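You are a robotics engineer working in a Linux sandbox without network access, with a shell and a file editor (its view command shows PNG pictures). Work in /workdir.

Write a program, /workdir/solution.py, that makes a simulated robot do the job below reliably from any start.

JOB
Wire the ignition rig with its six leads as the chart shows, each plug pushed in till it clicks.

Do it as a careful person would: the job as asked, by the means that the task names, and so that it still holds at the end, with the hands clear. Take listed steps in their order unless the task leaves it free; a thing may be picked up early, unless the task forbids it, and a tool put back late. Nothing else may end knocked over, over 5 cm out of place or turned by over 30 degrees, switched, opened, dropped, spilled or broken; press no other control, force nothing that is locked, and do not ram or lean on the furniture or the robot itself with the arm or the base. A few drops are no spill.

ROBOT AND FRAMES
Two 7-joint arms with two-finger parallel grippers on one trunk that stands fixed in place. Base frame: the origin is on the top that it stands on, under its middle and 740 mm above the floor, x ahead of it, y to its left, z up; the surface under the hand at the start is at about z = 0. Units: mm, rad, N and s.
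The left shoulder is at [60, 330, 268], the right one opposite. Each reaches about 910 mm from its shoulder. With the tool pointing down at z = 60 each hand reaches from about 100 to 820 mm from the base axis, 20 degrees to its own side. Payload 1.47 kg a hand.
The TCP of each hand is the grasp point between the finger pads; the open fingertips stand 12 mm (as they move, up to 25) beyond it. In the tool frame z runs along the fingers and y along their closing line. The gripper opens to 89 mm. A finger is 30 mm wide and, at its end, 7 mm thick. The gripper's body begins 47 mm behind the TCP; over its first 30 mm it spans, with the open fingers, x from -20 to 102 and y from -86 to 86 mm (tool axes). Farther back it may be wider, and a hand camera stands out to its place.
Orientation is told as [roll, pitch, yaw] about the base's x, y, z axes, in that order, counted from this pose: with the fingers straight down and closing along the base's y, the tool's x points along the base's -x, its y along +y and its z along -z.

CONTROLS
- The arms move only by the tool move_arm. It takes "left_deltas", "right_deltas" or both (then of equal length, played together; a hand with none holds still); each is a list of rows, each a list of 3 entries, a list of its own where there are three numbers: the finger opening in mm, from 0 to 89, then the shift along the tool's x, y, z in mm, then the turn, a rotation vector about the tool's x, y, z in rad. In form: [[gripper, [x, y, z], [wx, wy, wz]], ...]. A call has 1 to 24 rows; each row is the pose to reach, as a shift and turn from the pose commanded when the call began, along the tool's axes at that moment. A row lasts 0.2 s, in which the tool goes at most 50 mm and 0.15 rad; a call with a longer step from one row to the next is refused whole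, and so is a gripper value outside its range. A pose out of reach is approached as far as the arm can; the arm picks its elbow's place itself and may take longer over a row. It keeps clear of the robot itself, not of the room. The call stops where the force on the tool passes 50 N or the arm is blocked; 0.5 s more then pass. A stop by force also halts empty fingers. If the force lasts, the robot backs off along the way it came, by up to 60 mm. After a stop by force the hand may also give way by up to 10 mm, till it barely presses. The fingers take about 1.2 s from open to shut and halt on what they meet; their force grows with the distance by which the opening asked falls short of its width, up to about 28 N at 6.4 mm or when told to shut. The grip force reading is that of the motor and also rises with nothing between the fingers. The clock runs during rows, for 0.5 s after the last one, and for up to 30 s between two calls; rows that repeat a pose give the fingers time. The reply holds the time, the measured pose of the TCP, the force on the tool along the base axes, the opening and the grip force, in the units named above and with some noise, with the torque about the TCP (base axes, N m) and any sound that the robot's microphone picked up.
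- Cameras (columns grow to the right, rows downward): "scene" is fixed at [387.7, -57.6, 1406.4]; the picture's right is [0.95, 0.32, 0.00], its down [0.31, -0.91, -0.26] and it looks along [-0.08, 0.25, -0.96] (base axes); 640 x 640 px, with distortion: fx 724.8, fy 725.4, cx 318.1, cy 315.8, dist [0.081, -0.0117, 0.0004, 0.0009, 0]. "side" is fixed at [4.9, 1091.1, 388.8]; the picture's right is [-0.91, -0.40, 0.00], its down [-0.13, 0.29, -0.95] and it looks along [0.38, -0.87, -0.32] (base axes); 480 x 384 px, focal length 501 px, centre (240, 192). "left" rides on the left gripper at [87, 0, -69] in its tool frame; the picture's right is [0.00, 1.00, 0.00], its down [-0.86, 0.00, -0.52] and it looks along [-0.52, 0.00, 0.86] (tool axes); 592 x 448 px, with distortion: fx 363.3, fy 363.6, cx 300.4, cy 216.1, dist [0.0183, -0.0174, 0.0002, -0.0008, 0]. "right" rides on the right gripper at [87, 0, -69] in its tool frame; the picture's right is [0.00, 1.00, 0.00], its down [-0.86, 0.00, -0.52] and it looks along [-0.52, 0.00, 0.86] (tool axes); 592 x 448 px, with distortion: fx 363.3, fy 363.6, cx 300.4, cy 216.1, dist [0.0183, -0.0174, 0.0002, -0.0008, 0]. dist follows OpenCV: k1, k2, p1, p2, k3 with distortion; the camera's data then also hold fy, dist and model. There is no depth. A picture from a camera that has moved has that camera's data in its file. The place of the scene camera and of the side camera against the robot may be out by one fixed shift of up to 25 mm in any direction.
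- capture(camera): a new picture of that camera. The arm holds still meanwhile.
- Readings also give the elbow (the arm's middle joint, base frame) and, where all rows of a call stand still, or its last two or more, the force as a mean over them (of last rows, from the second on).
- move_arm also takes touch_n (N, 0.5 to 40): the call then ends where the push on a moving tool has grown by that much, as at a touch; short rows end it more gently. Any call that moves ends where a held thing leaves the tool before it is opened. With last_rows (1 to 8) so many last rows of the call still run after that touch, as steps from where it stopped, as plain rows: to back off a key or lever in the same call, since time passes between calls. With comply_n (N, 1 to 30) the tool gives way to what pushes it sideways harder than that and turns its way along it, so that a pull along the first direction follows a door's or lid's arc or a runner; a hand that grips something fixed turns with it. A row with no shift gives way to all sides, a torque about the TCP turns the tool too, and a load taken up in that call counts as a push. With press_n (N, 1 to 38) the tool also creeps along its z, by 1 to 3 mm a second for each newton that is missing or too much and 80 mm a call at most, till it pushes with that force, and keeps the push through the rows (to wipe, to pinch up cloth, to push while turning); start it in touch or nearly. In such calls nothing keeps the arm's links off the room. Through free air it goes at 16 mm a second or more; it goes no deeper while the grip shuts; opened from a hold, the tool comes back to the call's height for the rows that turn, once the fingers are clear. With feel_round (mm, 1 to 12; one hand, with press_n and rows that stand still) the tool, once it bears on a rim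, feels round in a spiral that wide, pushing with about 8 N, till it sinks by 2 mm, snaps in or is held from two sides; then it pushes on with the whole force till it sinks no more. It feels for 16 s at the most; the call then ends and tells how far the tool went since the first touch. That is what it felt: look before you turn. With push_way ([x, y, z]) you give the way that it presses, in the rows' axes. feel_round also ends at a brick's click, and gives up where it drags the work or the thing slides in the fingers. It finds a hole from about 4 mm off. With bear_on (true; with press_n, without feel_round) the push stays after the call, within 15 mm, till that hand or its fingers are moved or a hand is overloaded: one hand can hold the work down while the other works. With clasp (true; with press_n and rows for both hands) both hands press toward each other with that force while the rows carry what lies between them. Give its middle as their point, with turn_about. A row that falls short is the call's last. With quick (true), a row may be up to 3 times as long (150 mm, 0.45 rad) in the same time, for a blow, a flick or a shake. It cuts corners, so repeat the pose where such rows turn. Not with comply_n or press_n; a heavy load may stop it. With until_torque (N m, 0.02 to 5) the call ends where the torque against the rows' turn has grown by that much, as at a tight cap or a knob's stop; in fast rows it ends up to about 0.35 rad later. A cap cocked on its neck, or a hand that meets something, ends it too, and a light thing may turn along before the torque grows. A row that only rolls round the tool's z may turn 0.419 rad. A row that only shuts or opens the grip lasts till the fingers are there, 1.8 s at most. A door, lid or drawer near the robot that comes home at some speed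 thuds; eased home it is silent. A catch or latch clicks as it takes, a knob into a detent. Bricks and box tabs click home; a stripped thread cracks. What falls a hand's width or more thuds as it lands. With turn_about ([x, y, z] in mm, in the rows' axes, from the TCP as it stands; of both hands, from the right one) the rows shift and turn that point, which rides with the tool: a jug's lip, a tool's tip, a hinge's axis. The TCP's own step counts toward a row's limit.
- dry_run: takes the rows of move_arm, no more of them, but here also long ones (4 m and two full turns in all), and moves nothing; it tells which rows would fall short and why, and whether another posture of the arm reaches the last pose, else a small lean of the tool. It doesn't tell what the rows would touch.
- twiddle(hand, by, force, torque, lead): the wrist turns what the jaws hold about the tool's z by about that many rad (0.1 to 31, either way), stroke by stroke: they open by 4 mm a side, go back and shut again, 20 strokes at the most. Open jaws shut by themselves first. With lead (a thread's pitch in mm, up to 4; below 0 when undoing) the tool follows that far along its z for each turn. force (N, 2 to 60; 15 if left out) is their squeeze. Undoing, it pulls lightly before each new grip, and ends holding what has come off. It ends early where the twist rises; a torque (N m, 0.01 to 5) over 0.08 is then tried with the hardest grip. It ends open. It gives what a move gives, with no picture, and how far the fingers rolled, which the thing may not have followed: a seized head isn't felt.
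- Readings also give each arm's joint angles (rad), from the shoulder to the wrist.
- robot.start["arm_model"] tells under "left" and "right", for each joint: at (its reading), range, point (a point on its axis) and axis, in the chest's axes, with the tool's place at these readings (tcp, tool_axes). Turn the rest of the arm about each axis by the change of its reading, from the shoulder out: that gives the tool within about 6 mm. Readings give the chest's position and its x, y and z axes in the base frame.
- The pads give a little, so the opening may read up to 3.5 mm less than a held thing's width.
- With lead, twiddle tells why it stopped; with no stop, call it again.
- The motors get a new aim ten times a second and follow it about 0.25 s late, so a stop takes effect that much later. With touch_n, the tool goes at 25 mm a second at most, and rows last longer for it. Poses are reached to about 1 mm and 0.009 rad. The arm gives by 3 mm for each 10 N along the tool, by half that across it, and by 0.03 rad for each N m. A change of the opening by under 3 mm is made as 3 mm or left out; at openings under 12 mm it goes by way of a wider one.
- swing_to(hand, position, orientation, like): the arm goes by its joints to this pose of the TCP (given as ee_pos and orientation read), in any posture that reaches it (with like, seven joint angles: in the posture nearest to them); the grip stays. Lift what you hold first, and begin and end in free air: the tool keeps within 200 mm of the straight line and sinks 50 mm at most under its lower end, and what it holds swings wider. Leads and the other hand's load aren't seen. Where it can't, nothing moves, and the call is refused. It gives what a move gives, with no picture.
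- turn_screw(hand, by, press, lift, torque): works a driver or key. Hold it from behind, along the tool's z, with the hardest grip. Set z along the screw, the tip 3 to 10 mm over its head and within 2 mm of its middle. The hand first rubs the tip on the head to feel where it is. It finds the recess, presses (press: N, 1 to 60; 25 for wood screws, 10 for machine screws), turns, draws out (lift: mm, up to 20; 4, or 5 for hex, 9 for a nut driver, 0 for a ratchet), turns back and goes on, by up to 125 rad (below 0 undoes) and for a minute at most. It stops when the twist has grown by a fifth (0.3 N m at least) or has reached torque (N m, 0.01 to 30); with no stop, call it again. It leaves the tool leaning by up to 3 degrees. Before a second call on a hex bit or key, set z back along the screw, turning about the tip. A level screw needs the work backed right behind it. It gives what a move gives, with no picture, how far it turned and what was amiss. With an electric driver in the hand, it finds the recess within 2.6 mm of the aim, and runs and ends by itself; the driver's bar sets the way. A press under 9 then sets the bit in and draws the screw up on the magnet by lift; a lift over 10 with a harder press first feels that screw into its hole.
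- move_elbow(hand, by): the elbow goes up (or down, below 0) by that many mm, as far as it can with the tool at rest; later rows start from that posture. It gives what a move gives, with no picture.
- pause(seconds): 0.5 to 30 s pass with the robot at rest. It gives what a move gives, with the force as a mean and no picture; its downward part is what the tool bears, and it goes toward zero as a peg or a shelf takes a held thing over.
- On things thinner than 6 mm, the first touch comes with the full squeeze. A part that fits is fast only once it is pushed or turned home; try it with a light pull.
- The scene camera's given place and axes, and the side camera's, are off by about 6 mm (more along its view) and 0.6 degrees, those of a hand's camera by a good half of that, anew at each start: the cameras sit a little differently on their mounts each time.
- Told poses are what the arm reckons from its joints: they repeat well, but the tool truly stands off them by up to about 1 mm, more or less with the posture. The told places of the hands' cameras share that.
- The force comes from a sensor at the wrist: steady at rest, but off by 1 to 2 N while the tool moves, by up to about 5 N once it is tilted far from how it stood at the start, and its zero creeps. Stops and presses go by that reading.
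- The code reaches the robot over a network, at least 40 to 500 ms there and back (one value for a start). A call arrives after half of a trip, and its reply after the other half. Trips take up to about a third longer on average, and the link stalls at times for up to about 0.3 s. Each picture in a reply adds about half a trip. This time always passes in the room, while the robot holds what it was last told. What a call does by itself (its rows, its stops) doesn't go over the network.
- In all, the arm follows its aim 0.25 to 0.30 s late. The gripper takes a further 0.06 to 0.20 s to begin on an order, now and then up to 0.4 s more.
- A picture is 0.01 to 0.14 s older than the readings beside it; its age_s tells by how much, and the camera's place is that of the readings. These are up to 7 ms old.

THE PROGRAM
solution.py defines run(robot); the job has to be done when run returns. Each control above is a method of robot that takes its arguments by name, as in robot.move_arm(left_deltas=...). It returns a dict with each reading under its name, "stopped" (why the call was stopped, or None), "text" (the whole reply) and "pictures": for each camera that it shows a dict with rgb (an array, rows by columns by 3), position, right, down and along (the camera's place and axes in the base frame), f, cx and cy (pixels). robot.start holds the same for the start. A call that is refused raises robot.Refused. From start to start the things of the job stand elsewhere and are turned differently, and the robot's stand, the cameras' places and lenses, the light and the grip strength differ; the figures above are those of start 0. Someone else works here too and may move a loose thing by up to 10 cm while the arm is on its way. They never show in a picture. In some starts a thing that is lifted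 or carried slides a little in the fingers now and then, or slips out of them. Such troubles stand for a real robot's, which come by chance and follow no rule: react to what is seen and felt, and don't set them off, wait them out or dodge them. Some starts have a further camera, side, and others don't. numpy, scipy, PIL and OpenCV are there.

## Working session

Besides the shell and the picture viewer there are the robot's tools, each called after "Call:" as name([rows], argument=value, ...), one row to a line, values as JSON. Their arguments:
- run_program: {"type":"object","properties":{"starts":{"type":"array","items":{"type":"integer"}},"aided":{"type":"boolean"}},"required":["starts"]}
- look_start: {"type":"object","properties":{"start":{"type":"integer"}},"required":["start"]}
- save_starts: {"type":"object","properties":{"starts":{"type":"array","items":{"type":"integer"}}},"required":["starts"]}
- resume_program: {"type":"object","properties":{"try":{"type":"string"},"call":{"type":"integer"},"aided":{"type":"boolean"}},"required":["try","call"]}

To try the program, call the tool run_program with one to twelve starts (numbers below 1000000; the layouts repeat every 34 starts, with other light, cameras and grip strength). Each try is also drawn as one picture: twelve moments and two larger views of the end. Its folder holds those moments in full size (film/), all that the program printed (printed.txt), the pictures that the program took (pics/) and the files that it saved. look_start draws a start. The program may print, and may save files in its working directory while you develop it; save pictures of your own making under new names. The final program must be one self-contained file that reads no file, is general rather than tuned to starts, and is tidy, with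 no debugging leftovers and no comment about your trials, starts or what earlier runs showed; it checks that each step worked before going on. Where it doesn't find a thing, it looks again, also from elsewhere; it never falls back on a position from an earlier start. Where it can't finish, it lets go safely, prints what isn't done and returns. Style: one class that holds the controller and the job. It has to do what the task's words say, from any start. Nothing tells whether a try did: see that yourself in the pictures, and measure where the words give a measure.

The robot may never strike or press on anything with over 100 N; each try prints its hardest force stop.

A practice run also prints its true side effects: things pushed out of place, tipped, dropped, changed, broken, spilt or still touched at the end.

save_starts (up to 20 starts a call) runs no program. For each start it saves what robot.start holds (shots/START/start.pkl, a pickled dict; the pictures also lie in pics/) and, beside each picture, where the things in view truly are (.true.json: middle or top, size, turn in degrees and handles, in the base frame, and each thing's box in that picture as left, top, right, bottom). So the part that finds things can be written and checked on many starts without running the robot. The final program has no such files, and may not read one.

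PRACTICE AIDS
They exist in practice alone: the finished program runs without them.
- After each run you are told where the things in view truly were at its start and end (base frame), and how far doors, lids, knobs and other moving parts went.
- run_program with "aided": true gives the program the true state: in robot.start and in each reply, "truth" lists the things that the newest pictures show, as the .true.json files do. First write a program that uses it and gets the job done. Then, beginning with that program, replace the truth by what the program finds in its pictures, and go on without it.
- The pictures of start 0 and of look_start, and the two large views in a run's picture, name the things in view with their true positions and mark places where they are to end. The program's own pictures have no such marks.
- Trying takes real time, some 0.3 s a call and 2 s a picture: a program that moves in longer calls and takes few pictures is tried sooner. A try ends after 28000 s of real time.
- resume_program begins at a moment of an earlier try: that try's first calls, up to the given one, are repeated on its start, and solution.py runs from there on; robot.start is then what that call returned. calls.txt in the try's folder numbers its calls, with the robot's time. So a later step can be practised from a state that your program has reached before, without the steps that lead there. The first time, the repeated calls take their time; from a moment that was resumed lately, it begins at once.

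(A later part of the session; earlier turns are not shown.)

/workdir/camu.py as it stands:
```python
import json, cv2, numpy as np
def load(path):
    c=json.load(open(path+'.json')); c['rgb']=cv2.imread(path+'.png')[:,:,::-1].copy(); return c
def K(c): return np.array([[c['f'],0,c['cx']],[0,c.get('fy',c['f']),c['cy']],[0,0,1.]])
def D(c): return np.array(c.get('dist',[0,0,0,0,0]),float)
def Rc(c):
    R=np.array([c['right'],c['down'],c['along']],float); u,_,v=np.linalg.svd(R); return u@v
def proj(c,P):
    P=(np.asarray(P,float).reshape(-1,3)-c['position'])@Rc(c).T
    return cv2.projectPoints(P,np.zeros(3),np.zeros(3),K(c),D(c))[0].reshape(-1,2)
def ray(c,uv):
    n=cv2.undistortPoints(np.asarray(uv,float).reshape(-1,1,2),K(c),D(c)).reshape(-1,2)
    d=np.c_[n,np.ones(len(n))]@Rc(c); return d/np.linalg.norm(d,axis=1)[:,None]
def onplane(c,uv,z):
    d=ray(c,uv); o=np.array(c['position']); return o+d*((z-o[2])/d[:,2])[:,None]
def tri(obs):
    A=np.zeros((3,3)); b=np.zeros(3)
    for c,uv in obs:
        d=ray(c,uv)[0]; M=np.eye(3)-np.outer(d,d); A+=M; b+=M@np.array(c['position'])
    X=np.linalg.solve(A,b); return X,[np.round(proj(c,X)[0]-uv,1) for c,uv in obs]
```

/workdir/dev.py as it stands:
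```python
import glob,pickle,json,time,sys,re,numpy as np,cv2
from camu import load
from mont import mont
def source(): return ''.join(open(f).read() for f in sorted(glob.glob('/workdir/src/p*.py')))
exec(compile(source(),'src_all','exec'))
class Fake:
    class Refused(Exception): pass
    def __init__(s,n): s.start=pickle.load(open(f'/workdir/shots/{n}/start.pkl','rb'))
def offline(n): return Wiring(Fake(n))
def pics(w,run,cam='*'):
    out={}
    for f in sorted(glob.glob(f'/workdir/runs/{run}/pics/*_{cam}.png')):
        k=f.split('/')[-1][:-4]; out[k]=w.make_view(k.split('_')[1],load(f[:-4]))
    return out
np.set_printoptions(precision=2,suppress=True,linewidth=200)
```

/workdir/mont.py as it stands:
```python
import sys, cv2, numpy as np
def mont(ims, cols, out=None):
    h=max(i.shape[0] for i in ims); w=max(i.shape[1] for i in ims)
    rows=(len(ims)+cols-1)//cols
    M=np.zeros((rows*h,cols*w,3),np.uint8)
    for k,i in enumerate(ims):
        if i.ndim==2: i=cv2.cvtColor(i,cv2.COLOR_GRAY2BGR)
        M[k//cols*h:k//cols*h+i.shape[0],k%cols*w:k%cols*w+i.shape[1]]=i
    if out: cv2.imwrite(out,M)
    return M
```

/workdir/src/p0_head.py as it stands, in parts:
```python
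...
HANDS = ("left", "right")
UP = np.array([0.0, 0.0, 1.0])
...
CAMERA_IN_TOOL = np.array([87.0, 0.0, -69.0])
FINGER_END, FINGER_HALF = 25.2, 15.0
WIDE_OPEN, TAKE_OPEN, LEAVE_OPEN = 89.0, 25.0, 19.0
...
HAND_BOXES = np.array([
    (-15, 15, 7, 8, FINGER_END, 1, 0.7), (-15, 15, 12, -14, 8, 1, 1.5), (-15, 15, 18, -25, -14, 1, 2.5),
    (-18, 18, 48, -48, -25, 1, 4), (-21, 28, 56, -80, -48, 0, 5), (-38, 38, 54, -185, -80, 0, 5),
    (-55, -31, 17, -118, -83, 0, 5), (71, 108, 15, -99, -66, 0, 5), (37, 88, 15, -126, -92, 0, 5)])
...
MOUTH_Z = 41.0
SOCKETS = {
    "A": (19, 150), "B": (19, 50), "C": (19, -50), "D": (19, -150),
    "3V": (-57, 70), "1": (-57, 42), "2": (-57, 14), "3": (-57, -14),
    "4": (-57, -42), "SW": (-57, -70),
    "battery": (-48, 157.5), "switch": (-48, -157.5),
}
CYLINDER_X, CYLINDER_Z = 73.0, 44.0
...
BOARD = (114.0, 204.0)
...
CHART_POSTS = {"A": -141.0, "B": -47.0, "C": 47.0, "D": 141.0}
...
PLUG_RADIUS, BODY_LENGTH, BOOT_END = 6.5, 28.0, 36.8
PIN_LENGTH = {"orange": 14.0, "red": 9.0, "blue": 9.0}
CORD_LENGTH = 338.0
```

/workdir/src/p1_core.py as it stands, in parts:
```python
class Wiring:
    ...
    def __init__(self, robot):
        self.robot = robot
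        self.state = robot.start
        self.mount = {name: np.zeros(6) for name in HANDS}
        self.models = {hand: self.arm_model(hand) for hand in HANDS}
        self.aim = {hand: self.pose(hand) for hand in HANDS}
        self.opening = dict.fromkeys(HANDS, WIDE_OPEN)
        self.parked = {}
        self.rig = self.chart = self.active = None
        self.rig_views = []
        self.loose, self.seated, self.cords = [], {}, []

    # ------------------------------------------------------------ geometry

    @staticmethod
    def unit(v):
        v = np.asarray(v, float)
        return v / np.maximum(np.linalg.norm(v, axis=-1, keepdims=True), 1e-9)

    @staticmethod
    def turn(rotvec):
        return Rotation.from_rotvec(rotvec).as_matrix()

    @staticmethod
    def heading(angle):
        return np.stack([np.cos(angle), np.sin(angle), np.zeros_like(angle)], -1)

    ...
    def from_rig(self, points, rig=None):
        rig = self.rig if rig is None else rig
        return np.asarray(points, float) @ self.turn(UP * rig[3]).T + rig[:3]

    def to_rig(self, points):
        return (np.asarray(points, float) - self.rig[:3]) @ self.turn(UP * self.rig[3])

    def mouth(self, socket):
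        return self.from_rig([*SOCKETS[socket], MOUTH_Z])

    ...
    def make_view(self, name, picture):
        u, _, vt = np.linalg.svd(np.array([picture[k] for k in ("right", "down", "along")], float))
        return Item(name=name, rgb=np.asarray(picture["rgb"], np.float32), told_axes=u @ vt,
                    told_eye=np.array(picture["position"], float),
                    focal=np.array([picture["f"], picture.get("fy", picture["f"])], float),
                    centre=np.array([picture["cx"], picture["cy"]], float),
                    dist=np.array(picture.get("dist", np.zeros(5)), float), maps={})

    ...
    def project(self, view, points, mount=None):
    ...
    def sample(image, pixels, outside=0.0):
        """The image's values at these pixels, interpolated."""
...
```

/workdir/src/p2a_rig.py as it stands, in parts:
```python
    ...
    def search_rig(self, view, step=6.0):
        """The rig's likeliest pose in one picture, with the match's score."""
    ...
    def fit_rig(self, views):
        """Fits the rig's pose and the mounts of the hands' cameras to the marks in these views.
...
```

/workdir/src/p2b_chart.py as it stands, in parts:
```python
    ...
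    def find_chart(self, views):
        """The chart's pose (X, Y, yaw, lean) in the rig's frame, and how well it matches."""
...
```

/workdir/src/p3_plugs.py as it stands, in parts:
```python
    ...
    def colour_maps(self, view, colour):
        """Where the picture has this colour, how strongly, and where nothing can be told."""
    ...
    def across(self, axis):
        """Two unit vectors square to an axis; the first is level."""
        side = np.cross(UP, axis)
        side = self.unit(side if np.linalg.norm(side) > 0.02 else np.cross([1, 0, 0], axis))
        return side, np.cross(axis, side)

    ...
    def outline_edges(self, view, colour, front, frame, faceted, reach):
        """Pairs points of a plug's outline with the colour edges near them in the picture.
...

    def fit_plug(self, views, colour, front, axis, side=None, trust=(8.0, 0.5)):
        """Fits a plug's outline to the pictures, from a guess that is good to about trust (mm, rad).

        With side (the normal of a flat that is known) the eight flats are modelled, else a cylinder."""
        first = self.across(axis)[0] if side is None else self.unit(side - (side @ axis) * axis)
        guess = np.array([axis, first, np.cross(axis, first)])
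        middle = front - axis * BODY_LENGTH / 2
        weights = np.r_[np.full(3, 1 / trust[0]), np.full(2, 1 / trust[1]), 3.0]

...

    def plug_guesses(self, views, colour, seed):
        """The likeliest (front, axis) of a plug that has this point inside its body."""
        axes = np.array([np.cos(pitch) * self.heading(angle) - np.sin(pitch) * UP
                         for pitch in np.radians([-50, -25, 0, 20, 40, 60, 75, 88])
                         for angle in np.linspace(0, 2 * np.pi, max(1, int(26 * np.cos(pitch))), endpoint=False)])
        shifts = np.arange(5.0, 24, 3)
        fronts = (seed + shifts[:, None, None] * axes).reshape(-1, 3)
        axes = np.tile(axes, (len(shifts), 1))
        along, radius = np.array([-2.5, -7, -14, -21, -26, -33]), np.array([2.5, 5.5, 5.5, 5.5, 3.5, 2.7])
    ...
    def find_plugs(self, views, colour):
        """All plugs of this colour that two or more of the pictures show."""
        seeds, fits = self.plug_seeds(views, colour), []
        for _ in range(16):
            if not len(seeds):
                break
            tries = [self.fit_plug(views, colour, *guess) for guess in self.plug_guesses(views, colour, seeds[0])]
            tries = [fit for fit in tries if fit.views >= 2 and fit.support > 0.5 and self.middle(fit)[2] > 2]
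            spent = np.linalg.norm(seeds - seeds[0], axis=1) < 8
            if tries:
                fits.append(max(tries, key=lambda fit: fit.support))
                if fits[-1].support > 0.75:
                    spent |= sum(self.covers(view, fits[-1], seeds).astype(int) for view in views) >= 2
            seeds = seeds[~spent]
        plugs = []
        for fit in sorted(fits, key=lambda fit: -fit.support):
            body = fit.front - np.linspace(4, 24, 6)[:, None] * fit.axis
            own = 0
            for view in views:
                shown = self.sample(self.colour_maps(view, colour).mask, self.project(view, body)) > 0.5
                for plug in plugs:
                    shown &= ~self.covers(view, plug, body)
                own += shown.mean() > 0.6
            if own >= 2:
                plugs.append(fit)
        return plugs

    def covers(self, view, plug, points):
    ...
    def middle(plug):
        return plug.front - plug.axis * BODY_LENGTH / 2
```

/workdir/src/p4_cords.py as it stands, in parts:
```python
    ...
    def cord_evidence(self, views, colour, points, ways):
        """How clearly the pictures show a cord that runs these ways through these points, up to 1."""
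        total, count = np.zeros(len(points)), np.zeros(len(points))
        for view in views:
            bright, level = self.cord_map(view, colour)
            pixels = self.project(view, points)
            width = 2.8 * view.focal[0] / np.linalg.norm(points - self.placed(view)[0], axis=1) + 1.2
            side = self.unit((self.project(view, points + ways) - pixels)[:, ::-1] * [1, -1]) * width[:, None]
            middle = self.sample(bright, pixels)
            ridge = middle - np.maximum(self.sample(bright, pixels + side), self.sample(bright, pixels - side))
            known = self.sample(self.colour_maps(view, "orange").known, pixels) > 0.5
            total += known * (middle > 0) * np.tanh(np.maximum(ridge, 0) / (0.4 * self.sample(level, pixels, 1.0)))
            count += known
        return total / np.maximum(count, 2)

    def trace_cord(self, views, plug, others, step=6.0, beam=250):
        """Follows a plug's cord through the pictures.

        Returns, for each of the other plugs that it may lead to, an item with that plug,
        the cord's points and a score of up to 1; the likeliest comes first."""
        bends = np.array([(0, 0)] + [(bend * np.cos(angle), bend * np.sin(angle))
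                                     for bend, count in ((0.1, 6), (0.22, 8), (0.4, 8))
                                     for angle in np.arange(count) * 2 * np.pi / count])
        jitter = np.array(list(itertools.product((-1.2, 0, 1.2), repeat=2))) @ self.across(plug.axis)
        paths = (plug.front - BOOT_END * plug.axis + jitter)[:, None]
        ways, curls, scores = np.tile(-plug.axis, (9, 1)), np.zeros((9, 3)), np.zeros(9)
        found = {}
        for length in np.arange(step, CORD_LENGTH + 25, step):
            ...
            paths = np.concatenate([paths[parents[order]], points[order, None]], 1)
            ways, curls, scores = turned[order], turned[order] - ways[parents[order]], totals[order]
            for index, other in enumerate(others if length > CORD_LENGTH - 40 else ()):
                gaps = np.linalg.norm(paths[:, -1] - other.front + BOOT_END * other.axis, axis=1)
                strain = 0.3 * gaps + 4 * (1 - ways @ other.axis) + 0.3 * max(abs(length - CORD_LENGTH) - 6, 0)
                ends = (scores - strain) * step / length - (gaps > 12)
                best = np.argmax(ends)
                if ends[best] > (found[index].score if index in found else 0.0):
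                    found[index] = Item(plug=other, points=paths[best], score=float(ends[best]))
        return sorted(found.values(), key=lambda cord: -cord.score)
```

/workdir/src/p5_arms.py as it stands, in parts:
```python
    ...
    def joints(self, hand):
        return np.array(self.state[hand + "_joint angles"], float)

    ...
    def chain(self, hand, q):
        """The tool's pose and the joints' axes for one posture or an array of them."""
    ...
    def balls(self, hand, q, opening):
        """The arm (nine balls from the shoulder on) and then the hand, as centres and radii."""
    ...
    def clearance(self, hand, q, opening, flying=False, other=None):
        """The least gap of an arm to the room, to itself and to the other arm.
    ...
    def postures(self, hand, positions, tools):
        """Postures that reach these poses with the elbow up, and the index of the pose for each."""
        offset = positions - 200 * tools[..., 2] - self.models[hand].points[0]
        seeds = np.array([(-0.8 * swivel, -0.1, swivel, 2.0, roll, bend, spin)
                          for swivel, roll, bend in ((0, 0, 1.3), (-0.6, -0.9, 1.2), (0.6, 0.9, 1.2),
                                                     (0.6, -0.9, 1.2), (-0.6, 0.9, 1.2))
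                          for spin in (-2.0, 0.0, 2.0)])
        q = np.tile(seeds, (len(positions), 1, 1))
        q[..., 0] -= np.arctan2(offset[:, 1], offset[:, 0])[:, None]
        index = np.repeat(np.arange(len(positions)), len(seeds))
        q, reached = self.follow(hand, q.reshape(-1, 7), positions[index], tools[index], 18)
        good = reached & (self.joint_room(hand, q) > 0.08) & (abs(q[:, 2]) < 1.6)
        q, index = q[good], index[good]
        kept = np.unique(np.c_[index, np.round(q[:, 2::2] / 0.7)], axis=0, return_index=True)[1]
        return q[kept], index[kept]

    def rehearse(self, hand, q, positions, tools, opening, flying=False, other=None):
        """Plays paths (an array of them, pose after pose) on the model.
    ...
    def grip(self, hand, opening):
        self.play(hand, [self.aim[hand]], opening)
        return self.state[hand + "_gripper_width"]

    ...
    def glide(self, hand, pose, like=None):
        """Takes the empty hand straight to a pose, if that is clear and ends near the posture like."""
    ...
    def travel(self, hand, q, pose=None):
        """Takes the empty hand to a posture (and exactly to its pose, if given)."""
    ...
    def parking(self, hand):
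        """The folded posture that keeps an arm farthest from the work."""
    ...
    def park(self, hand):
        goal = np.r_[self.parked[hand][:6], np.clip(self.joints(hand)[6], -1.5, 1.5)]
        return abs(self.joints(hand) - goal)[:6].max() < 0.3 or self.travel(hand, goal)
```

```bash
cd /workdir; python - <<'E'
s=open('src/p5_arms.py').read()
s=s.replace("q[..., 0] -= np.arctan2(offset[:, 1], offset[:, 0])[:, None]","q[..., 0] += self.models[hand].axes[0, 2] * np.arctan2(offset[:, 1], offset[:, 0])[:, None]")
open('src/p5_arms.py','w').write(s)
s=open('src/p1_core.py').read()
s=s.replace('''        return Rotation.from_rotvec(rotvec).as_matrix()
''','''        rotvec = np.asarray(rotvec, float)
        return Rotation.from_rotvec(rotvec.reshape(-1, 3)).as_matrix().reshape(rotvec.shape + (3,))
''')
s=s.replace('''        self.rig_views = []
''','''        self.rig_views, self.heard = [], ""
''')
s=s.replace('''    # ------------------------------------------------------------ geometry
''','''    def note(self, *words):  #DBG
        with np.printoptions(precision=2, suppress=True, linewidth=250): print("%6.1f" % self.state["time"], *words, flush=True)  #DBG
  #DBG
    # ------------------------------------------------------------ geometry
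''')
open('src/p1_core.py','w').write(s)
s=open('src/p0_head.py').read()
s=s.replace('''FINGER_END, FINGER_HALF''','''CAMERA_AXES = Rotation.from_matrix([[0, 1, 0], [-0.856, 0, -0.518], [-0.518, 0, 0.856]]).as_matrix()
FINGER_END, FINGER_HALF''')
s=s.replace("CORD_LENGTH = 338.0\n","CORD_LENGTH = 338.0\nCARRY_Z = 120.0\n")
open('src/p0_head.py','w').write(s)
E
cat > src/p6_look.py <<'E'
    # ------------------------------------------------------------- looking

    def capture(self, camera):
        self.shots = getattr(self, "shots", 0) + 1  #DBG
        return self.make_view(camera, self.robot.capture(camera=camera)["pictures"][camera])

    def use(self, hand):
        """Makes this the working hand, with the other one out of its way."""
        if not self.park(HANDS[hand == "left"]):
            return False
        self.active = hand
        return True

    def look_plans(self, target, toward, distance):
        """Ways to take three pictures of a place from about this direction, the easiest first."""
        first, second = self.across(toward)
        offsets = np.array([(0, 0)] + [(r * np.cos(a), r * np.sin(a)) for r in (110, 220) for a in np.arange(6) * np.pi / 3])
        offsets, rolls = np.repeat(offsets, 8, 0), np.tile(np.arange(8) * np.pi / 4, len(offsets))
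        corners = rolls[:, None] + np.arange(3) * 2 * np.pi / 3
        spread = offsets[:, None] + 75 * self.heading(corners)[..., :2]
        eyes = target + distance * toward + spread @ [first, second]
        down = (self.heading(rolls)[:, :2] @ [first, second])[:, None]
        along = self.unit(self.unit(target - eyes) + 0.1 * down)
        right = self.unit(np.cross(down, along))
        tools = np.stack([right, np.cross(along, right), along], -1) @ CAMERA_AXES
        positions = eyes - tools @ CAMERA_IN_TOOL
        plans = []
        for hand in HANDS:
            q, index = self.postures(hand, positions[:, 0], tools[:, 0])
            other = self.parked[HANDS[hand == "left"]]
            _, room, gap = self.rehearse(hand, q, positions[index], tools[index], WIDE_OPEN, True, other)
            cost = (np.linalg.norm(offsets[index], axis=1) / 110 + 0.3 * np.linalg.norm(q - self.joints(hand), axis=1)
                    + 1.5 * (hand != self.active) + 3 * np.maximum(0.4 - room, 0) + np.maximum(50 - gap, 0) / 25)
            plans += [Item(hand=hand, q=q[i], poses=list(zip(positions[index[i]], tools[index[i]])), cost=cost[i])
                      for i in np.flatnonzero((room > 0.08) & (gap > 15))]
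        return sorted(plans, key=lambda plan: plan.cost)

    def look(self, target, toward=UP, distance=350.0, hands=HANDS):
        """Pictures of a place from one of the hands; none if it can't be seen."""
        plans = self.look_plans(np.asarray(target, float), self.unit(toward), distance)
        for plan in [plan for plan in plans if plan.hand in hands][:12:3]:
            hand = plan.hand
            self.note("look", hand, self.to_rig(target).round(), "cost %.1f" % plan.cost)  #DBG
            if not self.use(hand) or not self.travel(hand, plan.q, plan.poses[0]):
                continue
            if self.opening[hand] != WIDE_OPEN:
                self.grip(hand, WIDE_OPEN)
            views = [self.capture(hand)]
            for pose in plan.poses[1:]:
                if self.glide(hand, pose):
                    views.append(self.capture(hand))
            if len(views) > 1:
                return views
        return []

    def calibrate(self, hands):
        """Looks at the rig, to know where it stands as this hand's camera sees it."""
        for place in ((0, 0, 40), (-30, 90, 40), (-30, -90, 40)):
            views = self.look(self.from_rig(place), distance=310, hands=hands)
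            if not views:
                continue
            before = self.rig, dict(self.mount)
            if not self.rig_views:
                self.rig = max((self.search_rig(view) for view in views), key=lambda found: found[0])[1]
            agreeing = self.fit_rig(self.rig_views + views)
            self.note("rig", self.rig, agreeing, self.mount)  #DBG
            if agreeing > 12 * len(self.rig_views + views):
                self.rig_views += views
                return True
            self.rig, self.mount = before
        return False

    def calibrated(self, hand):
        return any(view.name == hand for view in self.rig_views)

    def in_sight(self, views, point):
        """Whether two of the pictures or more would show a thing at this point."""
        around = point + 18 * np.r_[np.eye(3)[:2], -np.eye(3)[:2]]
        return sum(self.sample(self.colour_maps(view, "orange").known, self.project(view, around)).min() > 0.5
                   for view in views) >= 2

    def survey(self, target, toward=UP):
        """Looks at a place and brings what is known of the plugs and cords there up to date."""
        views = self.look(target, toward, max([350] + [cord.points[:, 2].max() + 190 for cord in self.cords]))
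        if views and not self.calibrated(views[0].name) and not self.calibrate([views[0].name]):
            return []
        if views:
            self.take_stock(views)
        return views

    def take_stock(self, views):
        found = [plug for colour in PIN_LENGTH for plug in self.find_plugs(views, colour)]
        found = [plug for plug in found
                 if all(np.linalg.norm(self.middle(plug) - self.middle(other)) > 9 for other in self.seated.values())]
        self.loose = found + [old for old in self.loose if not self.in_sight(views, self.middle(old))
                              and all(np.linalg.norm(self.middle(old) - self.middle(new)) > 12 for new in found)]
        known = self.loose + list(self.seated.values())
        cords = []
        for plug in list(self.seated.values()) + found:
            settled = any(cord.score > 0.8 and self.holds(cord.ends, plug) for cord in cords)
            if self.in_sight(views, self.middle(plug)) and not settled:
                others = [other for other in known if other is not plug and other.colour == plug.colour]
                cords += [cord for cord in self.trace_cord(views, plug, others) if cord.score > 0.3]
        cords.sort(key=lambda cord: -cord.score)
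        cords += [cord for cord in self.cords if all(self.holds(known, end) for end in cord.ends)]
        self.cords = []
        for cord in cords:
            if not any(self.holds(other.ends, end) for other in self.cords for end in cord.ends):
                self.cords.append(cord)
        for plug in found: self.note("   plug", plug.colour, self.to_rig(plug.front).round(1), "az %.0f pitch %.0f" % (np.degrees(np.arctan2(plug.axis[1], plug.axis[0]) - self.rig[3]), np.degrees(np.arcsin(-plug.axis[2]))), "support %.2f" % plug.support)  #DBG
        for cord in self.cords: self.note("   cord", [self.to_rig(end.front).round() for end in cord.ends], "score %.2f top %.0f" % (cord.score, cord.points[:, 2].max()))  #DBG
        import pickle; pickle.dump((self.rig, self.mount, self.chart, self.loose, self.seated, self.cords, {h: self.joints(h) for h in HANDS}), open("stock_%03d.pkl" % self.shots, "wb"))  #DBG

    @staticmethod
    def holds(things, thing):
        return any(thing is other for other in things)

E
python - <<'E'
s=open('/workdir/src/p4_cords.py').read()
s=s.replace("Item(plug=other, points=paths[best]","Item(ends=(plug, other), points=paths[best]").replace("an item with that plug,\n        the cord's points","an item with the two ends,\n        the cord's points")
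open('/workdir/src/p4_cords.py','w').write(s)
E
cat > src/p7_plan.py <<'E'
    # ------------------------------------------------------------ planning

    def solids(self, without=None):
        """The rig and the plugs as points, with a radius for each."""
        def slab(x0, x1, y0, y1, z, step=6):
            xs, ys = (np.linspace(a, b, int((b - a) / step) + 2) for a, b in ((x0, x1), (y0, y1)))
            return np.array(list(itertools.product(xs, ys, [z])))

        parts = [slab(-BOARD[0], BOARD[0], -BOARD[1], BOARD[1], 11, 14), slab(-89, -39, -86, 86, MOUTH_Z)]
        for y in (-150, 150):
            parts += [slab(-100, -66, y - 32, y + 32, 52), slab(-66, -24, y - 32, y + 32, MOUTH_Z)]
        for post in CHART_POSTS:
            x, y = SOCKETS[post]
            cylinder = slab(CYLINDER_X - 35, CYLINDER_X + 35, y - 35, y + 35, CYLINDER_Z + 1)
            parts += [slab(x - 13, x + 13, y - 13, y + 13, MOUTH_Z),
                      cylinder[np.hypot(cylinder[:, 0] - CYLINDER_X, cylinder[:, 1] - y) < 35]]
        points = [self.from_rig(np.concatenate(parts))]
        radii = [np.zeros(len(points[0]))]
        for plug in self.loose + list(self.seated.values()):
            if plug is not without:
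                points.append(plug.front + np.array([8, -3, -9, -15, -21, -26, -34, -42])[:, None] * plug.axis)
                radii.append([2, 7, 7, 7, 7, 7, 4, 2])
        return np.concatenate(points), np.concatenate(radii)

    def hand_gaps(self, positions, tools, opening, points):
        """The distance of each of the hand's boxes from each point, for an array of poses."""
        local = np.float32((points - positions[..., None, :]) @ tools)
        x, y, z = local[..., 0], abs(local[..., 1]), local[..., 2]
        return np.stack([np.sqrt(np.maximum(np.maximum(x0 - x, x - x1), 0) ** 2
                                 + np.maximum(y - half - widens * opening / 2, 0) ** 2
                                 + np.maximum(np.maximum(z0 - z, z - z1), 0) ** 2)
                         for x0, x1, half, z0, z1, widens, _ in HAND_BOXES.tolist()], -1)

    def tightness(self, positions, tools, opening, solids, cords):
        """What it costs to have the hand at some poses, one after another; inf where it would hit something."""
        points, radii = solids
        near = np.linalg.norm(points - positions.reshape(-1, 3).mean(0), axis=1) < 260
        gaps = (self.hand_gaps(positions, tools, opening, points[near]) - radii[near, None]).min(-2, initial=99)
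        rise = tools[..., 2, :, None]
        x0, x1, half, z0, z1, widens, wanted = HAND_BOXES.T
        floor = (positions[..., 2:] + np.minimum(x0 * rise[..., 0, :], x1 * rise[..., 0, :])
                 - (half + widens * opening / 2) * abs(rise[..., 1, :]) + np.minimum(z0 * rise[..., 2, :], z1 * rise[..., 2, :]))
        ease = (np.minimum(gaps, floor) / wanted).min(-2)
        cost = np.where(ease.min(-1) < 1, np.inf, 0.6 * (np.clip((4 - ease) / 3, 0, 1) ** 2).sum(-1))
        if len(cords):
            brushed = np.clip(1 - self.hand_gaps(positions, tools, opening, cords) / 10, 0, 1).max(-3)
            cost += 0.12 * brushed.max(-1).sum(-1) + 0.3 * brushed[..., :2].max(-1).sum(-1)
        return cost

    def cord_points(self, plug, own):
        """The points of the known cords; of this plug's own, if wanted, those away from the plug."""
        points = [np.zeros((0, 3))]
        for cord in self.cords:
            if not self.holds(cord.ends, plug):
                points.append(cord.points)
            elif own:
                points.append(cord.points[8:] if cord.ends[0] is plug else cord.points[:-8])
        return np.concatenate(points)

    def hold_on(self, plug, slant, roll):
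        """A way to hold a plug. The fingers lie at the angle slant to it, with the hand's camera
        on top if that is positive; roll turns the hand round the plug from straight above.

        Its frame has the plug's axis and the side that the hand leans to as its first columns;
        tool and tcp are the hand's axes and place in that frame."""
        side, top = self.across(plug.axis)
        top = np.cos(roll) * top + np.sin(roll) * side
        sine, cosine, sign = np.sin(abs(slant)), np.cos(slant), np.sign(slant)
        x, z = sign * np.array([sine, cosine, 0]), np.array([cosine, -sine, 0])
        tool = np.column_stack([x, np.cross(z, x), z])
        back = max(20.5, 2 * FINGER_HALF * sine + 2.5)
        depth = np.clip((plug.front - back * plug.axis)[2] - 0.9, 5.6, 7.5)
        return Item(slant=slant, roll=roll, front=plug.front, tool=tool,
                    frame=np.column_stack([plug.axis, top, np.cross(plug.axis, top)]),
                    tcp=np.array([-back, -depth, 0]) - tool @ [-sign * FINGER_HALF, 0, FINGER_END])

    @staticmethod
    def hand_at(hold, front, frame):
        """The hand's pose when the plug that it holds has this one."""
        return front + frame @ hold.tcp, frame @ hold.tool

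    def approach(self, hold, distances):
        """The hand's poses at these distances before it takes the plug."""
        position, tool = self.hand_at(hold, hold.front, hold.frame)
        way = self.unit(1.5 * UP - tool[:, 2])
        return position + np.multiply.outer(distances, way), np.broadcast_to(tool, np.shape(distances) + (3, 3))

    def tipped(self, frame, twists, shares):
        """A plug's frame on its way to pointing down, while it turns by twists about the vertical."""
        tipping = self.unit(np.cross(frame[:, 0], -UP)) * np.arccos(np.clip(-frame[2, 0], -1, 1))
        turning = self.turn(np.multiply.outer(np.multiply.outer(twists, shares), UP))
        return turning @ self.turn(np.multiply.outer(shares, tipping)) @ frame

    def carry(self, hold, socket, twists, count):
        """The hand's poses from over the plug's place to over the socket."""
        shares = np.linspace(0, 1, count + 1)
        start = np.r_[hold.front[:2], max(CARRY_Z, hold.front[2] + 30)]
        fronts = start + shares[:, None] * (np.r_[self.mouth(socket)[:2], CARRY_Z] - start)
        return self.hand_at(hold, fronts, self.tipped(hold.frame, twists, shares))

    def visit(self, hold, socket, twists):
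        """The hand's poses down to the socket and, having let go, away from it."""
        position, tool = self.hand_at(hold, self.mouth(socket), self.tipped(hold.frame, twists, np.ones(1)))
        rises, backs = np.array([[50, 25, 0, 0, 0, 40, 90], [0, 0, 0, 15, 30, 30, 30]])[..., None]
        return position + rises * UP - backs * tool[..., 2], np.repeat(tool, len(rises), -3)

    def holds_on(self, plug, slants):
        """The holds on a plug that leave the hand room, each with its cost."""
        solids, cords, holds = self.solids(plug), self.cord_points(plug, True), []
        rolls = [0.0] if self.middle(plug)[2] < 10 else np.radians(np.arange(-180, 180, 22.5))
        for (slant, dislike), roll in itertools.product(slants.items(), rolls):
            hold = self.hold_on(plug, np.radians(slant), roll)
            positions, tools = self.approach(hold, np.array([0, 12, 30, 60]))
            if tools[0, 2, 2] < -0.4:
                hold.cost = dislike + abs(tools[0, 2, 1]) + self.tightness(positions, tools, TAKE_OPEN, solids, cords)
                holds.append(hold)
        return sorted((hold for hold in holds if np.isfinite(hold.cost)), key=lambda hold: hold.cost)[:7]

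    def twist_costs(self, hold, plug, socket):
        """The turns about the vertical that bring the hand to the socket with room to spare, and their costs."""
        twists = np.radians(np.arange(-180, 180, 10))
        cost = self.tightness(*(part[:, :5] for part in self.visit(hold, socket, twists)), LEAVE_OPEN,
                              self.solids(plug), self.cord_points(plug, False))
        twists, cost = np.r_[twists, twists - np.copysign(2 * np.pi, twists)], np.r_[cost, cost]
        cost += 0.12 * twists ** 2
        good = np.isfinite(cost) & (abs(twists) < 4.8)
        return twists[good], cost[good]

    def strain(self, hand, q, hold, socket, twists):
        """What it costs the arm to do the whole move from these postures before the plug; inf if it can't."""
        down = [np.broadcast_to(part, (len(q),) + part.shape) for part in self.approach(hold, np.array([60, 30, 0, 40]))]
        path = [np.concatenate(parts, 1) for parts in zip(down, self.carry(hold, socket, twists, 16), self.visit(hold, socket, twists))]
        _, room, gap = self.rehearse(hand, q, *path, TAKE_OPEN, other=self.parked[HANDS[hand == "left"]])
        return np.where((room > 0.05) & (gap > 3), 4 * np.maximum(0.3 - room, 0) + np.maximum(25 - gap, 0) / 20, np.inf)

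    def plans(self, plug, socket, ceiling=np.inf):
        """Ways to take a plug and push it into a socket, the best first."""
        plans = []
        for hold in self.holds_on(plug, {35: 0, 45: 0.3, 55: 0.8, -45: 1.2, -55: 1.2}):
            if hold.cost > ceiling:
                break
            twists, costs = self.twist_costs(hold, plug, socket)
            for hand in HANDS:
                cost = hold.cost + costs + 0.4 * (hand != self.active)
                starts = self.postures(hand, *self.approach(hold, np.array([100])))[0]
                starts = starts[self.clearance(hand, starts, TAKE_OPEN, other=self.parked[HANDS[hand == "left"]]) > 15]
                pairs = np.array(list(itertools.product(range(len(starts)), np.flatnonzero(cost < ceiling))), int).reshape(-1, 2)
                if not len(pairs):
                    continue
                q, twist = starts[pairs[:, 0]], twists[pairs[:, 1]]
                cost = cost[pairs[:, 1]] + self.strain(hand, q, hold, socket, twist) + 0.2 * abs(q[:, 2])
                plans += [Item(hand=hand, plug=plug, socket=socket, hold=hold, q=q[i], twist=twist[i], cost=cost[i])
                          for i in np.argsort(cost)[:4] if np.isfinite(cost[i])]
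                ceiling = min([ceiling] + [plan.cost + 0.3 for plan in plans])
        return sorted(plans, key=lambda plan: plan.cost)

E
cat > t_plan.py <<'E'
from dev import *
for s in (31,5,16,10):
    w=offline(s); P=pics(w,f'006_start{s}'); V=[v for k,v in P.items() if v.name in HANDS and not k.startswith('000')]
    w.rig,w.mount=pickle.load(open(f'v/fit{s}.pkl','rb')); w.chart=w.find_chart([V[8]])[1]; w.shots=0
    w.parked={h:w.parking(h) for h in HANDS}; w.note=lambda *a:None
    w.take_stock(V[5:8]); w.take_stock(V[9:12])
    for T,to,d in (((0,0,40),UP,310),((0,330,0),UP,350),((0,-330,0),UP,350),((230,0,135),w.unit(w.from_rig([-1,0,1])-w.rig[:3]),400)):
        t=time.time(); L=w.look_plans(w.from_rig(T),to,d); print(s,'look',T,[(h,round(min([p.cost for p in L if p.hand==h],default=99),1)) for h in HANDS],round(time.time()-t,1))
    for p in w.loose:
        y=w.to_rig(p.front)[1]
        for so in {'red':('battery','3V'),'blue':('switch','SW'),'orange':('A','B','2') if y>0 else ('D','C','3')}[p.colour]:
            t=time.time(); L=w.plans(p,so)
            print(s,p.colour,w.to_rig(p.front).round(),so,[(x.hand,round(np.degrees(x.hold.slant)),round(np.degrees(x.twist)),round(x.cost,1)) for x in L[:1]],round(time.time()-t,1))
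E
python t_plan.py 2>&1| sed 's/np.float64//g'; rm -f stock_*.pkl
```

```text
31 look (0, 0, 40) [('left', (1.9)), ('right', (4.1))] 0.1
31 look (0, 330, 0) [('left', (1.7)), ('right', 99)] 0.1
31 look (0, -330, 0) [('left', (2.1)), ('right', (2.8))] 0.1
31 look (230, 0, 135) [('left', (2.3)), ('right', (3.9))] 0.1
31 orange [ -30. -253.    9.] D [('left', 45, 30, (1.2))] 0.3
31 orange [ -30. -253.    9.] C [('left', 45, 30, (1.2))] 0.2
31 orange [ -30. -253.    9.] 3 [('left', 45, -10, (1.1))] 0.2
31 orange [   7. -272.    9.] D [('left', 35, 0, (0.6))] 0.1
31 orange [   7. -272.    9.] C [('left', 35, 0, (0.6))] 0.2
31 orange [   7. -272.    9.] 3 [('left', 35, -10, (0.6))] 0.2
31 blue [-132. -260.    7.] switch [('left', 35, -20, (1.7))] 0.3
31 blue [-132. -260.    7.] SW [('left', 35, -20, (1.7))] 0.4
31 blue [-175. -269.    7.] switch [('left', 35, -30, (1.7))] 0.3
31 blue [-175. -269.    7.] SW [('left', 35, -50, (1.7))] 0.5
31 orange [ 41. 260.   7.] A [('left', 35, 20, (1.3))] 0.2
31 orange [ 41. 260.   7.] B [('left', 35, 0, (1.3))] 0.3
31 orange [ 41. 260.   7.] 2 [('left', 35, 10, (1.3))] 0.2
31 orange [ -0. 259.   7.] A [('left', 35, 40, (1.1))] 0.2
31 orange [ -0. 259.   7.] B [('left', 35, 0, (1.3))] 0.2
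31 orange [ -0. 259.   7.] 2 [('left', 35, 20, (1.3))] 0.2
31 orange [118. 254.   7.] A [('left', 35, 0, (1.7))] 0.3
31 orange [118. 254.   7.] B [('left', 35, 0, (1.7))] 0.3
31 orange [118. 254.   7.] 2 [('left', 35, 0, (1.7))] 0.3
31 orange [ 77. 249.   7.] A [('left', 45, -10, (1.7))] 0.2
31 orange [ 77. 249.   7.] B [('left', 45, -10, (1.7))] 0.2
31 orange [ 77. 249.   7.] 2 [('left', 45, 30, (1.7))] 0.2
31 red [-141.  247.    7.] battery [('left', 35, 80, (1.8))] 0.2
31 red [-141.  247.    7.] 3V [('left', 45, -20, (2.9))] 0.4
31 red [-99. 247.   6.] battery [('left', 35, 80, (1.5))] 0.2
31 red [-99. 247.   6.] 3V [('left', 35, -20, (1.8))] 0.3
5 look (0, 0, 40) [('left', (2.0)), ('right', (4.9))] 0.1
5 look (0, 330, 0) [('left', (3.1)), ('right', 99)] 0.1
5 look (0, -330, 0) [('left', (3.0)), ('right', (1.7))] 0.1
5 look (230, 0, 135) [('left', (3.0)), ('right', (3.0))] 0.1
5 orange [ 127. -270.    8.] D [] 0.1
5 orange [ 127. -270.    8.] C [] 0.2
5 orange [ 127. -270.    8.] 3 [] 0.2
5 orange [  85. -264.    8.] D [] 0.1
5 orange [  85. -264.    8.] C [] 0.2
5 orange [  85. -264.    8.] 3 [] 0.2
5 orange [   0. -307.    9.] D [] 0.1
5 orange [   0. -307.    9.] C [] 0.2
5 orange [   0. -307.    9.] 3 [] 0.2
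5 orange [  44. -296.    9.] D [] 0.1
5 orange [  44. -296.    9.] C [] 0.2
5 orange [  44. -296.    9.] 3 [] 0.2
5 blue [-149. -157.    7.] switch [] 0.0
5 blue [-149. -157.    7.] SW [] 0.0
5 red [-152.  164.    6.] battery [] 0.0
5 red [-152.  164.    6.] 3V [] 0.0
5 red [-195.  166.    6.] battery [] 0.0
5 red [-195.  166.    6.] 3V [] 0.0
16 look (0, 0, 40) [('left', (2.8)), ('right', (2.1))] 0.1
16 look (0, 330, 0) [('left', (1.7)), ('right', (3.4))] 0.1
16 look (0, -330, 0) [('left', 99), ('right', (3.3))] 0.1
16 look (230, 0, 135) [('left', (2.5)), ('right', (1.8))] 0.1
16 orange [ 55. 251.   9.] A [] 0.1
16 orange [ 55. 251.   9.] B [] 0.2
16 orange [ 55. 251.   9.] 2 [] 0.2
16 orange [ 13. 245.   9.] A [('left', 45, -130, (2.7))] 0.2
16 orange [ 13. 245.   9.] B [('left', 45, -100, (2.3))] 0.2
16 orange [ 13. 245.   9.] 2 [('left', 45, -150, (2.7))] 0.2
16 orange [136. 271.   8.] A [] 0.1
16 orange [136. 271.   8.] B [] 0.2
16 orange [136. 271.   8.] 2 [] 0.2
16 orange [ 95. 263.   9.] A [] 0.2
16 orange [ 95. 263.   9.] B [] 0.2
16 orange [ 95. 263.   9.] 2 [] 0.2
16 red [-34. 305.   8.] battery [] 0.1
16 red [-34. 305.   8.] 3V [] 0.2
16 red [-68. 292.   8.] battery [] 0.1
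16 red [-68. 292.   8.] 3V [] 0.2
16 blue [-164. -284.    6.] switch [] 0.0
16 blue [-164. -284.    6.] SW [] 0.0
16 blue [-117. -301.    5.] switch [('right', 35, 0, (1.1))] 0.6
16 blue [-117. -301.    5.] SW [('right', 35, 0, (1.1))] 0.8
10 look (0, 0, 40) [('left', (2.0)), ('right', (4.9))] 0.1
10 look (0, 330, 0) [('left', (3.0)), ('right', 99)] 0.1
10 look (0, -330, 0) [('left', (3.3)), ('right', (1.7))] 0.1
10 look (230, 0, 135) [('left', (1.8)), ('right', (3.0))] 0.1
10 orange [ 131. -279.    7.] D [] 0.0
10 orange [ 131. -279.    7.] C [] 0.0
10 orange [ 131. -279.    7.] 3 [] 0.0
10 orange [ -39. -253.    7.] D [] 0.4
10 orange [ -39. -253.    7.] C [] 0.4
10 orange [ -39. -253.    7.] 3 [] 0.3
10 orange [ -81. -248.    7.] D [] 0.0
10 orange [ -81. -248.    7.] C [] 0.0
10 orange [ -81. -248.    7.] 3 [] 0.0
10 orange [ 172. -290.    7.] D [] 0.0
10 orange [ 172. -290.    7.] C [] 0.0
10 orange [ 172. -290.    7.] 3 [] 0.0
10 blue [-164. -202.    8.] switch [('left', 35, 30, (2.1))] 0.3
10 blue [-164. -202.    8.] SW [('left', 45, 70, (2.1))] 0.4
10 blue [-131. -228.    8.] switch [] 0.1
10 blue [-131. -228.    8.] SW [] 0.2
```

```bash
cd /workdir; python - <<'E'
s=open('src/p3_plugs.py').read()
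a=s.index("    def fit_plug("); b=s.index("    def plug_guesses(")
s=s[:a]+'''    def fit_plug(self, views, colour, front, axis, side=None, trust=(8.0, 0.5), bounds=None):
        """Fits a plug's outline to the pictures, from a guess that is good to about trust (mm, rad).

        With side (the normal of a flat that is known) the eight flats are modelled, else a cylinder.
        bounds(front, axis) gives further misses to keep small."""
        first = self.across(axis)[0] if side is None else self.unit(side - (side @ axis) * axis)
        guess = np.array([axis, first, np.cross(axis, first)])
        middle = front - axis * BODY_LENGTH / 2
        weights = np.r_[np.full(3, 1 / trust[0]), np.full(2, 1 / trust[1]), 3.0]

        def pose(x):
            frame = guess @ self.turn(x[3:5] @ guess[1:]).T
            return middle + x[:3] + frame[0] * BODY_LENGTH / 2, frame

        def misses(x):
            place, frame = pose(x)
            errors = [((self.project(view, place + points @ frame) - pixels) * normals).sum(1) + x[5]
                      for view, (points, normals, pixels, _) in zip(views, edges)]
            return np.concatenate(errors + [x * weights, bounds(place, frame[0]) if bounds else []])

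        x = np.zeros(6)
        for reach in (5, 3, 1.5):
            edges = [self.outline_edges(view, colour, *pose(x), side is not None, reach) for view in views]
            counts = np.cumsum([len(edge[0]) for edge in edges])
            for _ in range(4):
                errors = misses(x)
                slopes = np.stack([(misses(x + step) - errors) / 1e-3 for step in np.eye(6) * 1e-3], 1)
                weight = np.where(np.arange(len(errors)) < counts[-1], 1 / (1 + (errors / (0.35 * reach)) ** 2), 1)
                x = x - np.linalg.solve(slopes.T @ (slopes * weight[:, None]), slopes.T @ (errors * weight))
        hits = [part.sum() for part in np.split(abs(misses(x)) < 1.0, counts)]
        shares = sorted((hit / edge[3] for hit, edge in zip(hits, edges) if edge[3] >= 15), reverse=True)
        place, frame = pose(x)
        return Item(colour=colour, front=place, axis=frame[0], views=len(shares),
                    support=float(np.mean(shares[:max(2, len(shares) - 1)])) if shares else 0.0)

    def settled(self, views, plug):
        """The plug fitted again as lying on the table, if it is about that low."""
        def lowest(front, axis):
            return min(front[2] - BODY_LENGTH * max(axis[2], 0) - PLUG_RADIUS * np.hypot(*axis[:2]),
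                       front[2] + PIN_LENGTH[plug.colour] * axis[2] - 1.3)

        if lowest(plug.front, plug.axis) > 4:
            return plug
        flat = abs(plug.axis[2]) < 0.09
        return self.fit_plug(views, plug.colour, plug.front, plug.axis, self.across(plug.axis)[0] if flat else None,
                             bounds=lambda front, axis: [30 * lowest(front, axis), 1000 * flat * axis[2]])

'''+s[b:]
s=s.replace('''                plugs.append(fit)
        return plugs
''','''                plugs.append(fit)
        return [self.settled(views, plug) for plug in plugs]
''')
open('src/p3_plugs.py','w').write(s)
s=open('src/p7_plan.py').read()
s=s.replace("self.holds_on(plug, {35: 0, 45: 0.3, 55: 0.8, -45: 1.2, -55: 1.2})","self.holds_on(plug, SLANTS)")
s=s.replace("key=lambda hold: hold.cost)[:7]","key=lambda hold: hold.cost)[:10]")
open('src/p7_plan.py','w').write(s)
s=open('src/p0_head.py').read()
s=s.replace("CARRY_Z = 120.0\n","CARRY_Z = 120.0\n# Angles in degrees at which the fingers may lie to a plug, and how little each is liked.\nSLANTS = {35: 0, 45: 0.3, 55: 0.8, -45: 1.0, -55: 1.0, -65: 1.3, -75: 2.0}\n")
open('src/p0_head.py','w').write(s)
E
python t_plan.py 2>&1| sed 's/np.float64//g' | grep -v "look\| [23BC] \|3V\|SW"; rm -f stock_*.pkl
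```

```text
31 orange [ -31. -254.    6.] D [('left', 45, 30, (1.3))] 0.3
31 orange [   7. -272.    6.] D [('left', 35, 10, (0.9))] 0.2
31 blue [-133. -261.    6.] switch [('left', 35, -20, (1.7))] 0.3
31 blue [-176. -269.    6.] switch [('left', -55, -50, (2.0))] 0.3
31 orange [ 41. 260.   6.] A [('left', 35, 20, (1.2))] 0.3
31 orange [ -1. 258.   6.] A [('left', 35, 30, (1.2))] 0.3
31 orange [119. 254.   6.] A [('left', 35, 0, (1.7))] 0.4
31 orange [ 77. 249.   6.] A [('left', 45, -10, (1.5))] 0.2
31 red [-141.  247.    6.] battery [('left', 35, 80, (1.7))] 0.3
31 red [-99. 246.   6.] battery [('left', 35, 80, (1.4))] 0.2
5 orange [ 127. -271.    7.] D [('left', -65, -10, (3.7))] 0.4
5 orange [  86. -264.    7.] D [('left', -65, 10, (2.6))] 0.3
5 orange [  -0. -308.    7.] D [('left', -65, -10, (2.8))] 0.3
5 orange [  44. -297.    7.] D [('left', -65, 0, (2.8))] 0.3
5 blue [-149. -157.    7.] switch [] 0.1
5 red [-153.  165.    7.] battery [('left', 35, 10, (1.0))] 0.1
5 red [-195.  167.    7.] battery [('left', 35, 10, (1.0))] 0.2
16 orange [ 55. 253.   6.] A [('left', -75, 130, (5.0))] 0.5
16 orange [ 13. 246.   6.] A [('left', 45, -70, (2.6))] 0.4
16 orange [136. 272.   6.] A [('left', -75, 140, (5.1))] 0.3
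16 orange [ 95. 263.   6.] A [('left', -75, 140, (5.1))] 0.4
16 red [-34. 306.   6.] battery [('left', -75, 130, (5.2))] 0.3
16 red [-69. 293.   6.] battery [] 0.2
16 blue [-164. -284.    6.] switch [] 0.0
16 blue [-119. -301.    7.] switch [('right', 35, 0, (0.9))] 0.8
10 orange [ 131. -279.    7.] D [('left', -65, -10, (3.7))] 0.4
10 orange [ -39. -253.    7.] D [('left', -65, 10, (3.2))] 0.6
10 orange [ -81. -248.    7.] D [] 0.4
10 orange [ 172. -289.    7.] D [] 0.4
10 blue [-165. -202.    7.] switch [('left', 45, 20, (2.2))] 0.5
10 blue [-132. -228.    7.] switch [] 0.3
```

```bash
cd /workdir; python - <<'E'
from dev import *
w=offline(5); w.rig=np.array([410,155,0,-np.pi/4])
for q in ([0,-.55,0,1.85,0,1.8,0],[0,-1,0,2.2,0,1.9,0],[0,-1.1,0,2.1,0,2.1,0],[0,-1.0,0,2.0,0,2.1,0],[0,-.9,0,2.2,0,1.8,0]):
    q=np.array(q,float); a=w.chain('right',q); c,r=w.balls('right',q,89)
    print(q,'tcp',(a.tcp-[60,-330,0]).round(),'z',a.tool[:,2].round(2),'xrange',(c[:,0]-r).min().round()-60,(c[:,0]+r).max().round()-60,'top',(c[:,2]+r).max().round(),w.clearance('right',q+[.8,0,0,0,0,0,0],89,True).round())
E
python - <<'E'
import cv2
from mont import mont
mont([cv2.imread(f'/workdir/shots/{s}/pics/000_{c}.png') for s,c in ((23,'scene'),(32,'scene'),(8,'side'),(3,'scene'),(32,'side'),(7,'side'))],3,'/workdir/v/a.png')
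E
```

```text
[ 0.   -0.55  0.    1.85  0.    1.8   0.  ] tcp [287.  -0. 468.] z [ 0.04  0.   -1.  ] xrange -198.0 550.0 top 859.0 69.0
[ 0.  -1.   0.   2.2  0.   1.9  0. ] tcp [159.  -0. 424.] z [ 0.04 -0.   -1.  ] xrange -308.0 413.0 top 842.0 69.0
[ 0.  -1.1  0.   2.1  0.   2.1  0. ] tcp [ 95.  -0. 455.] z [ 0.04 -0.   -1.  ] xrange -327.0 323.0 top 925.0 69.0
[ 0.  -1.   0.   2.   0.   2.1  0. ] tcp [114.  -0. 477.] z [ 0.04 -0.   -1.  ] xrange -308.0 342.0 top 948.0 69.0
[ 0.  -0.9  0.   2.2  0.   1.8  0. ] tcp [199.  -0. 414.] z [ 0.04 -0.   -1.  ] xrange -287.0 462.0 top 805.0 69.0
```

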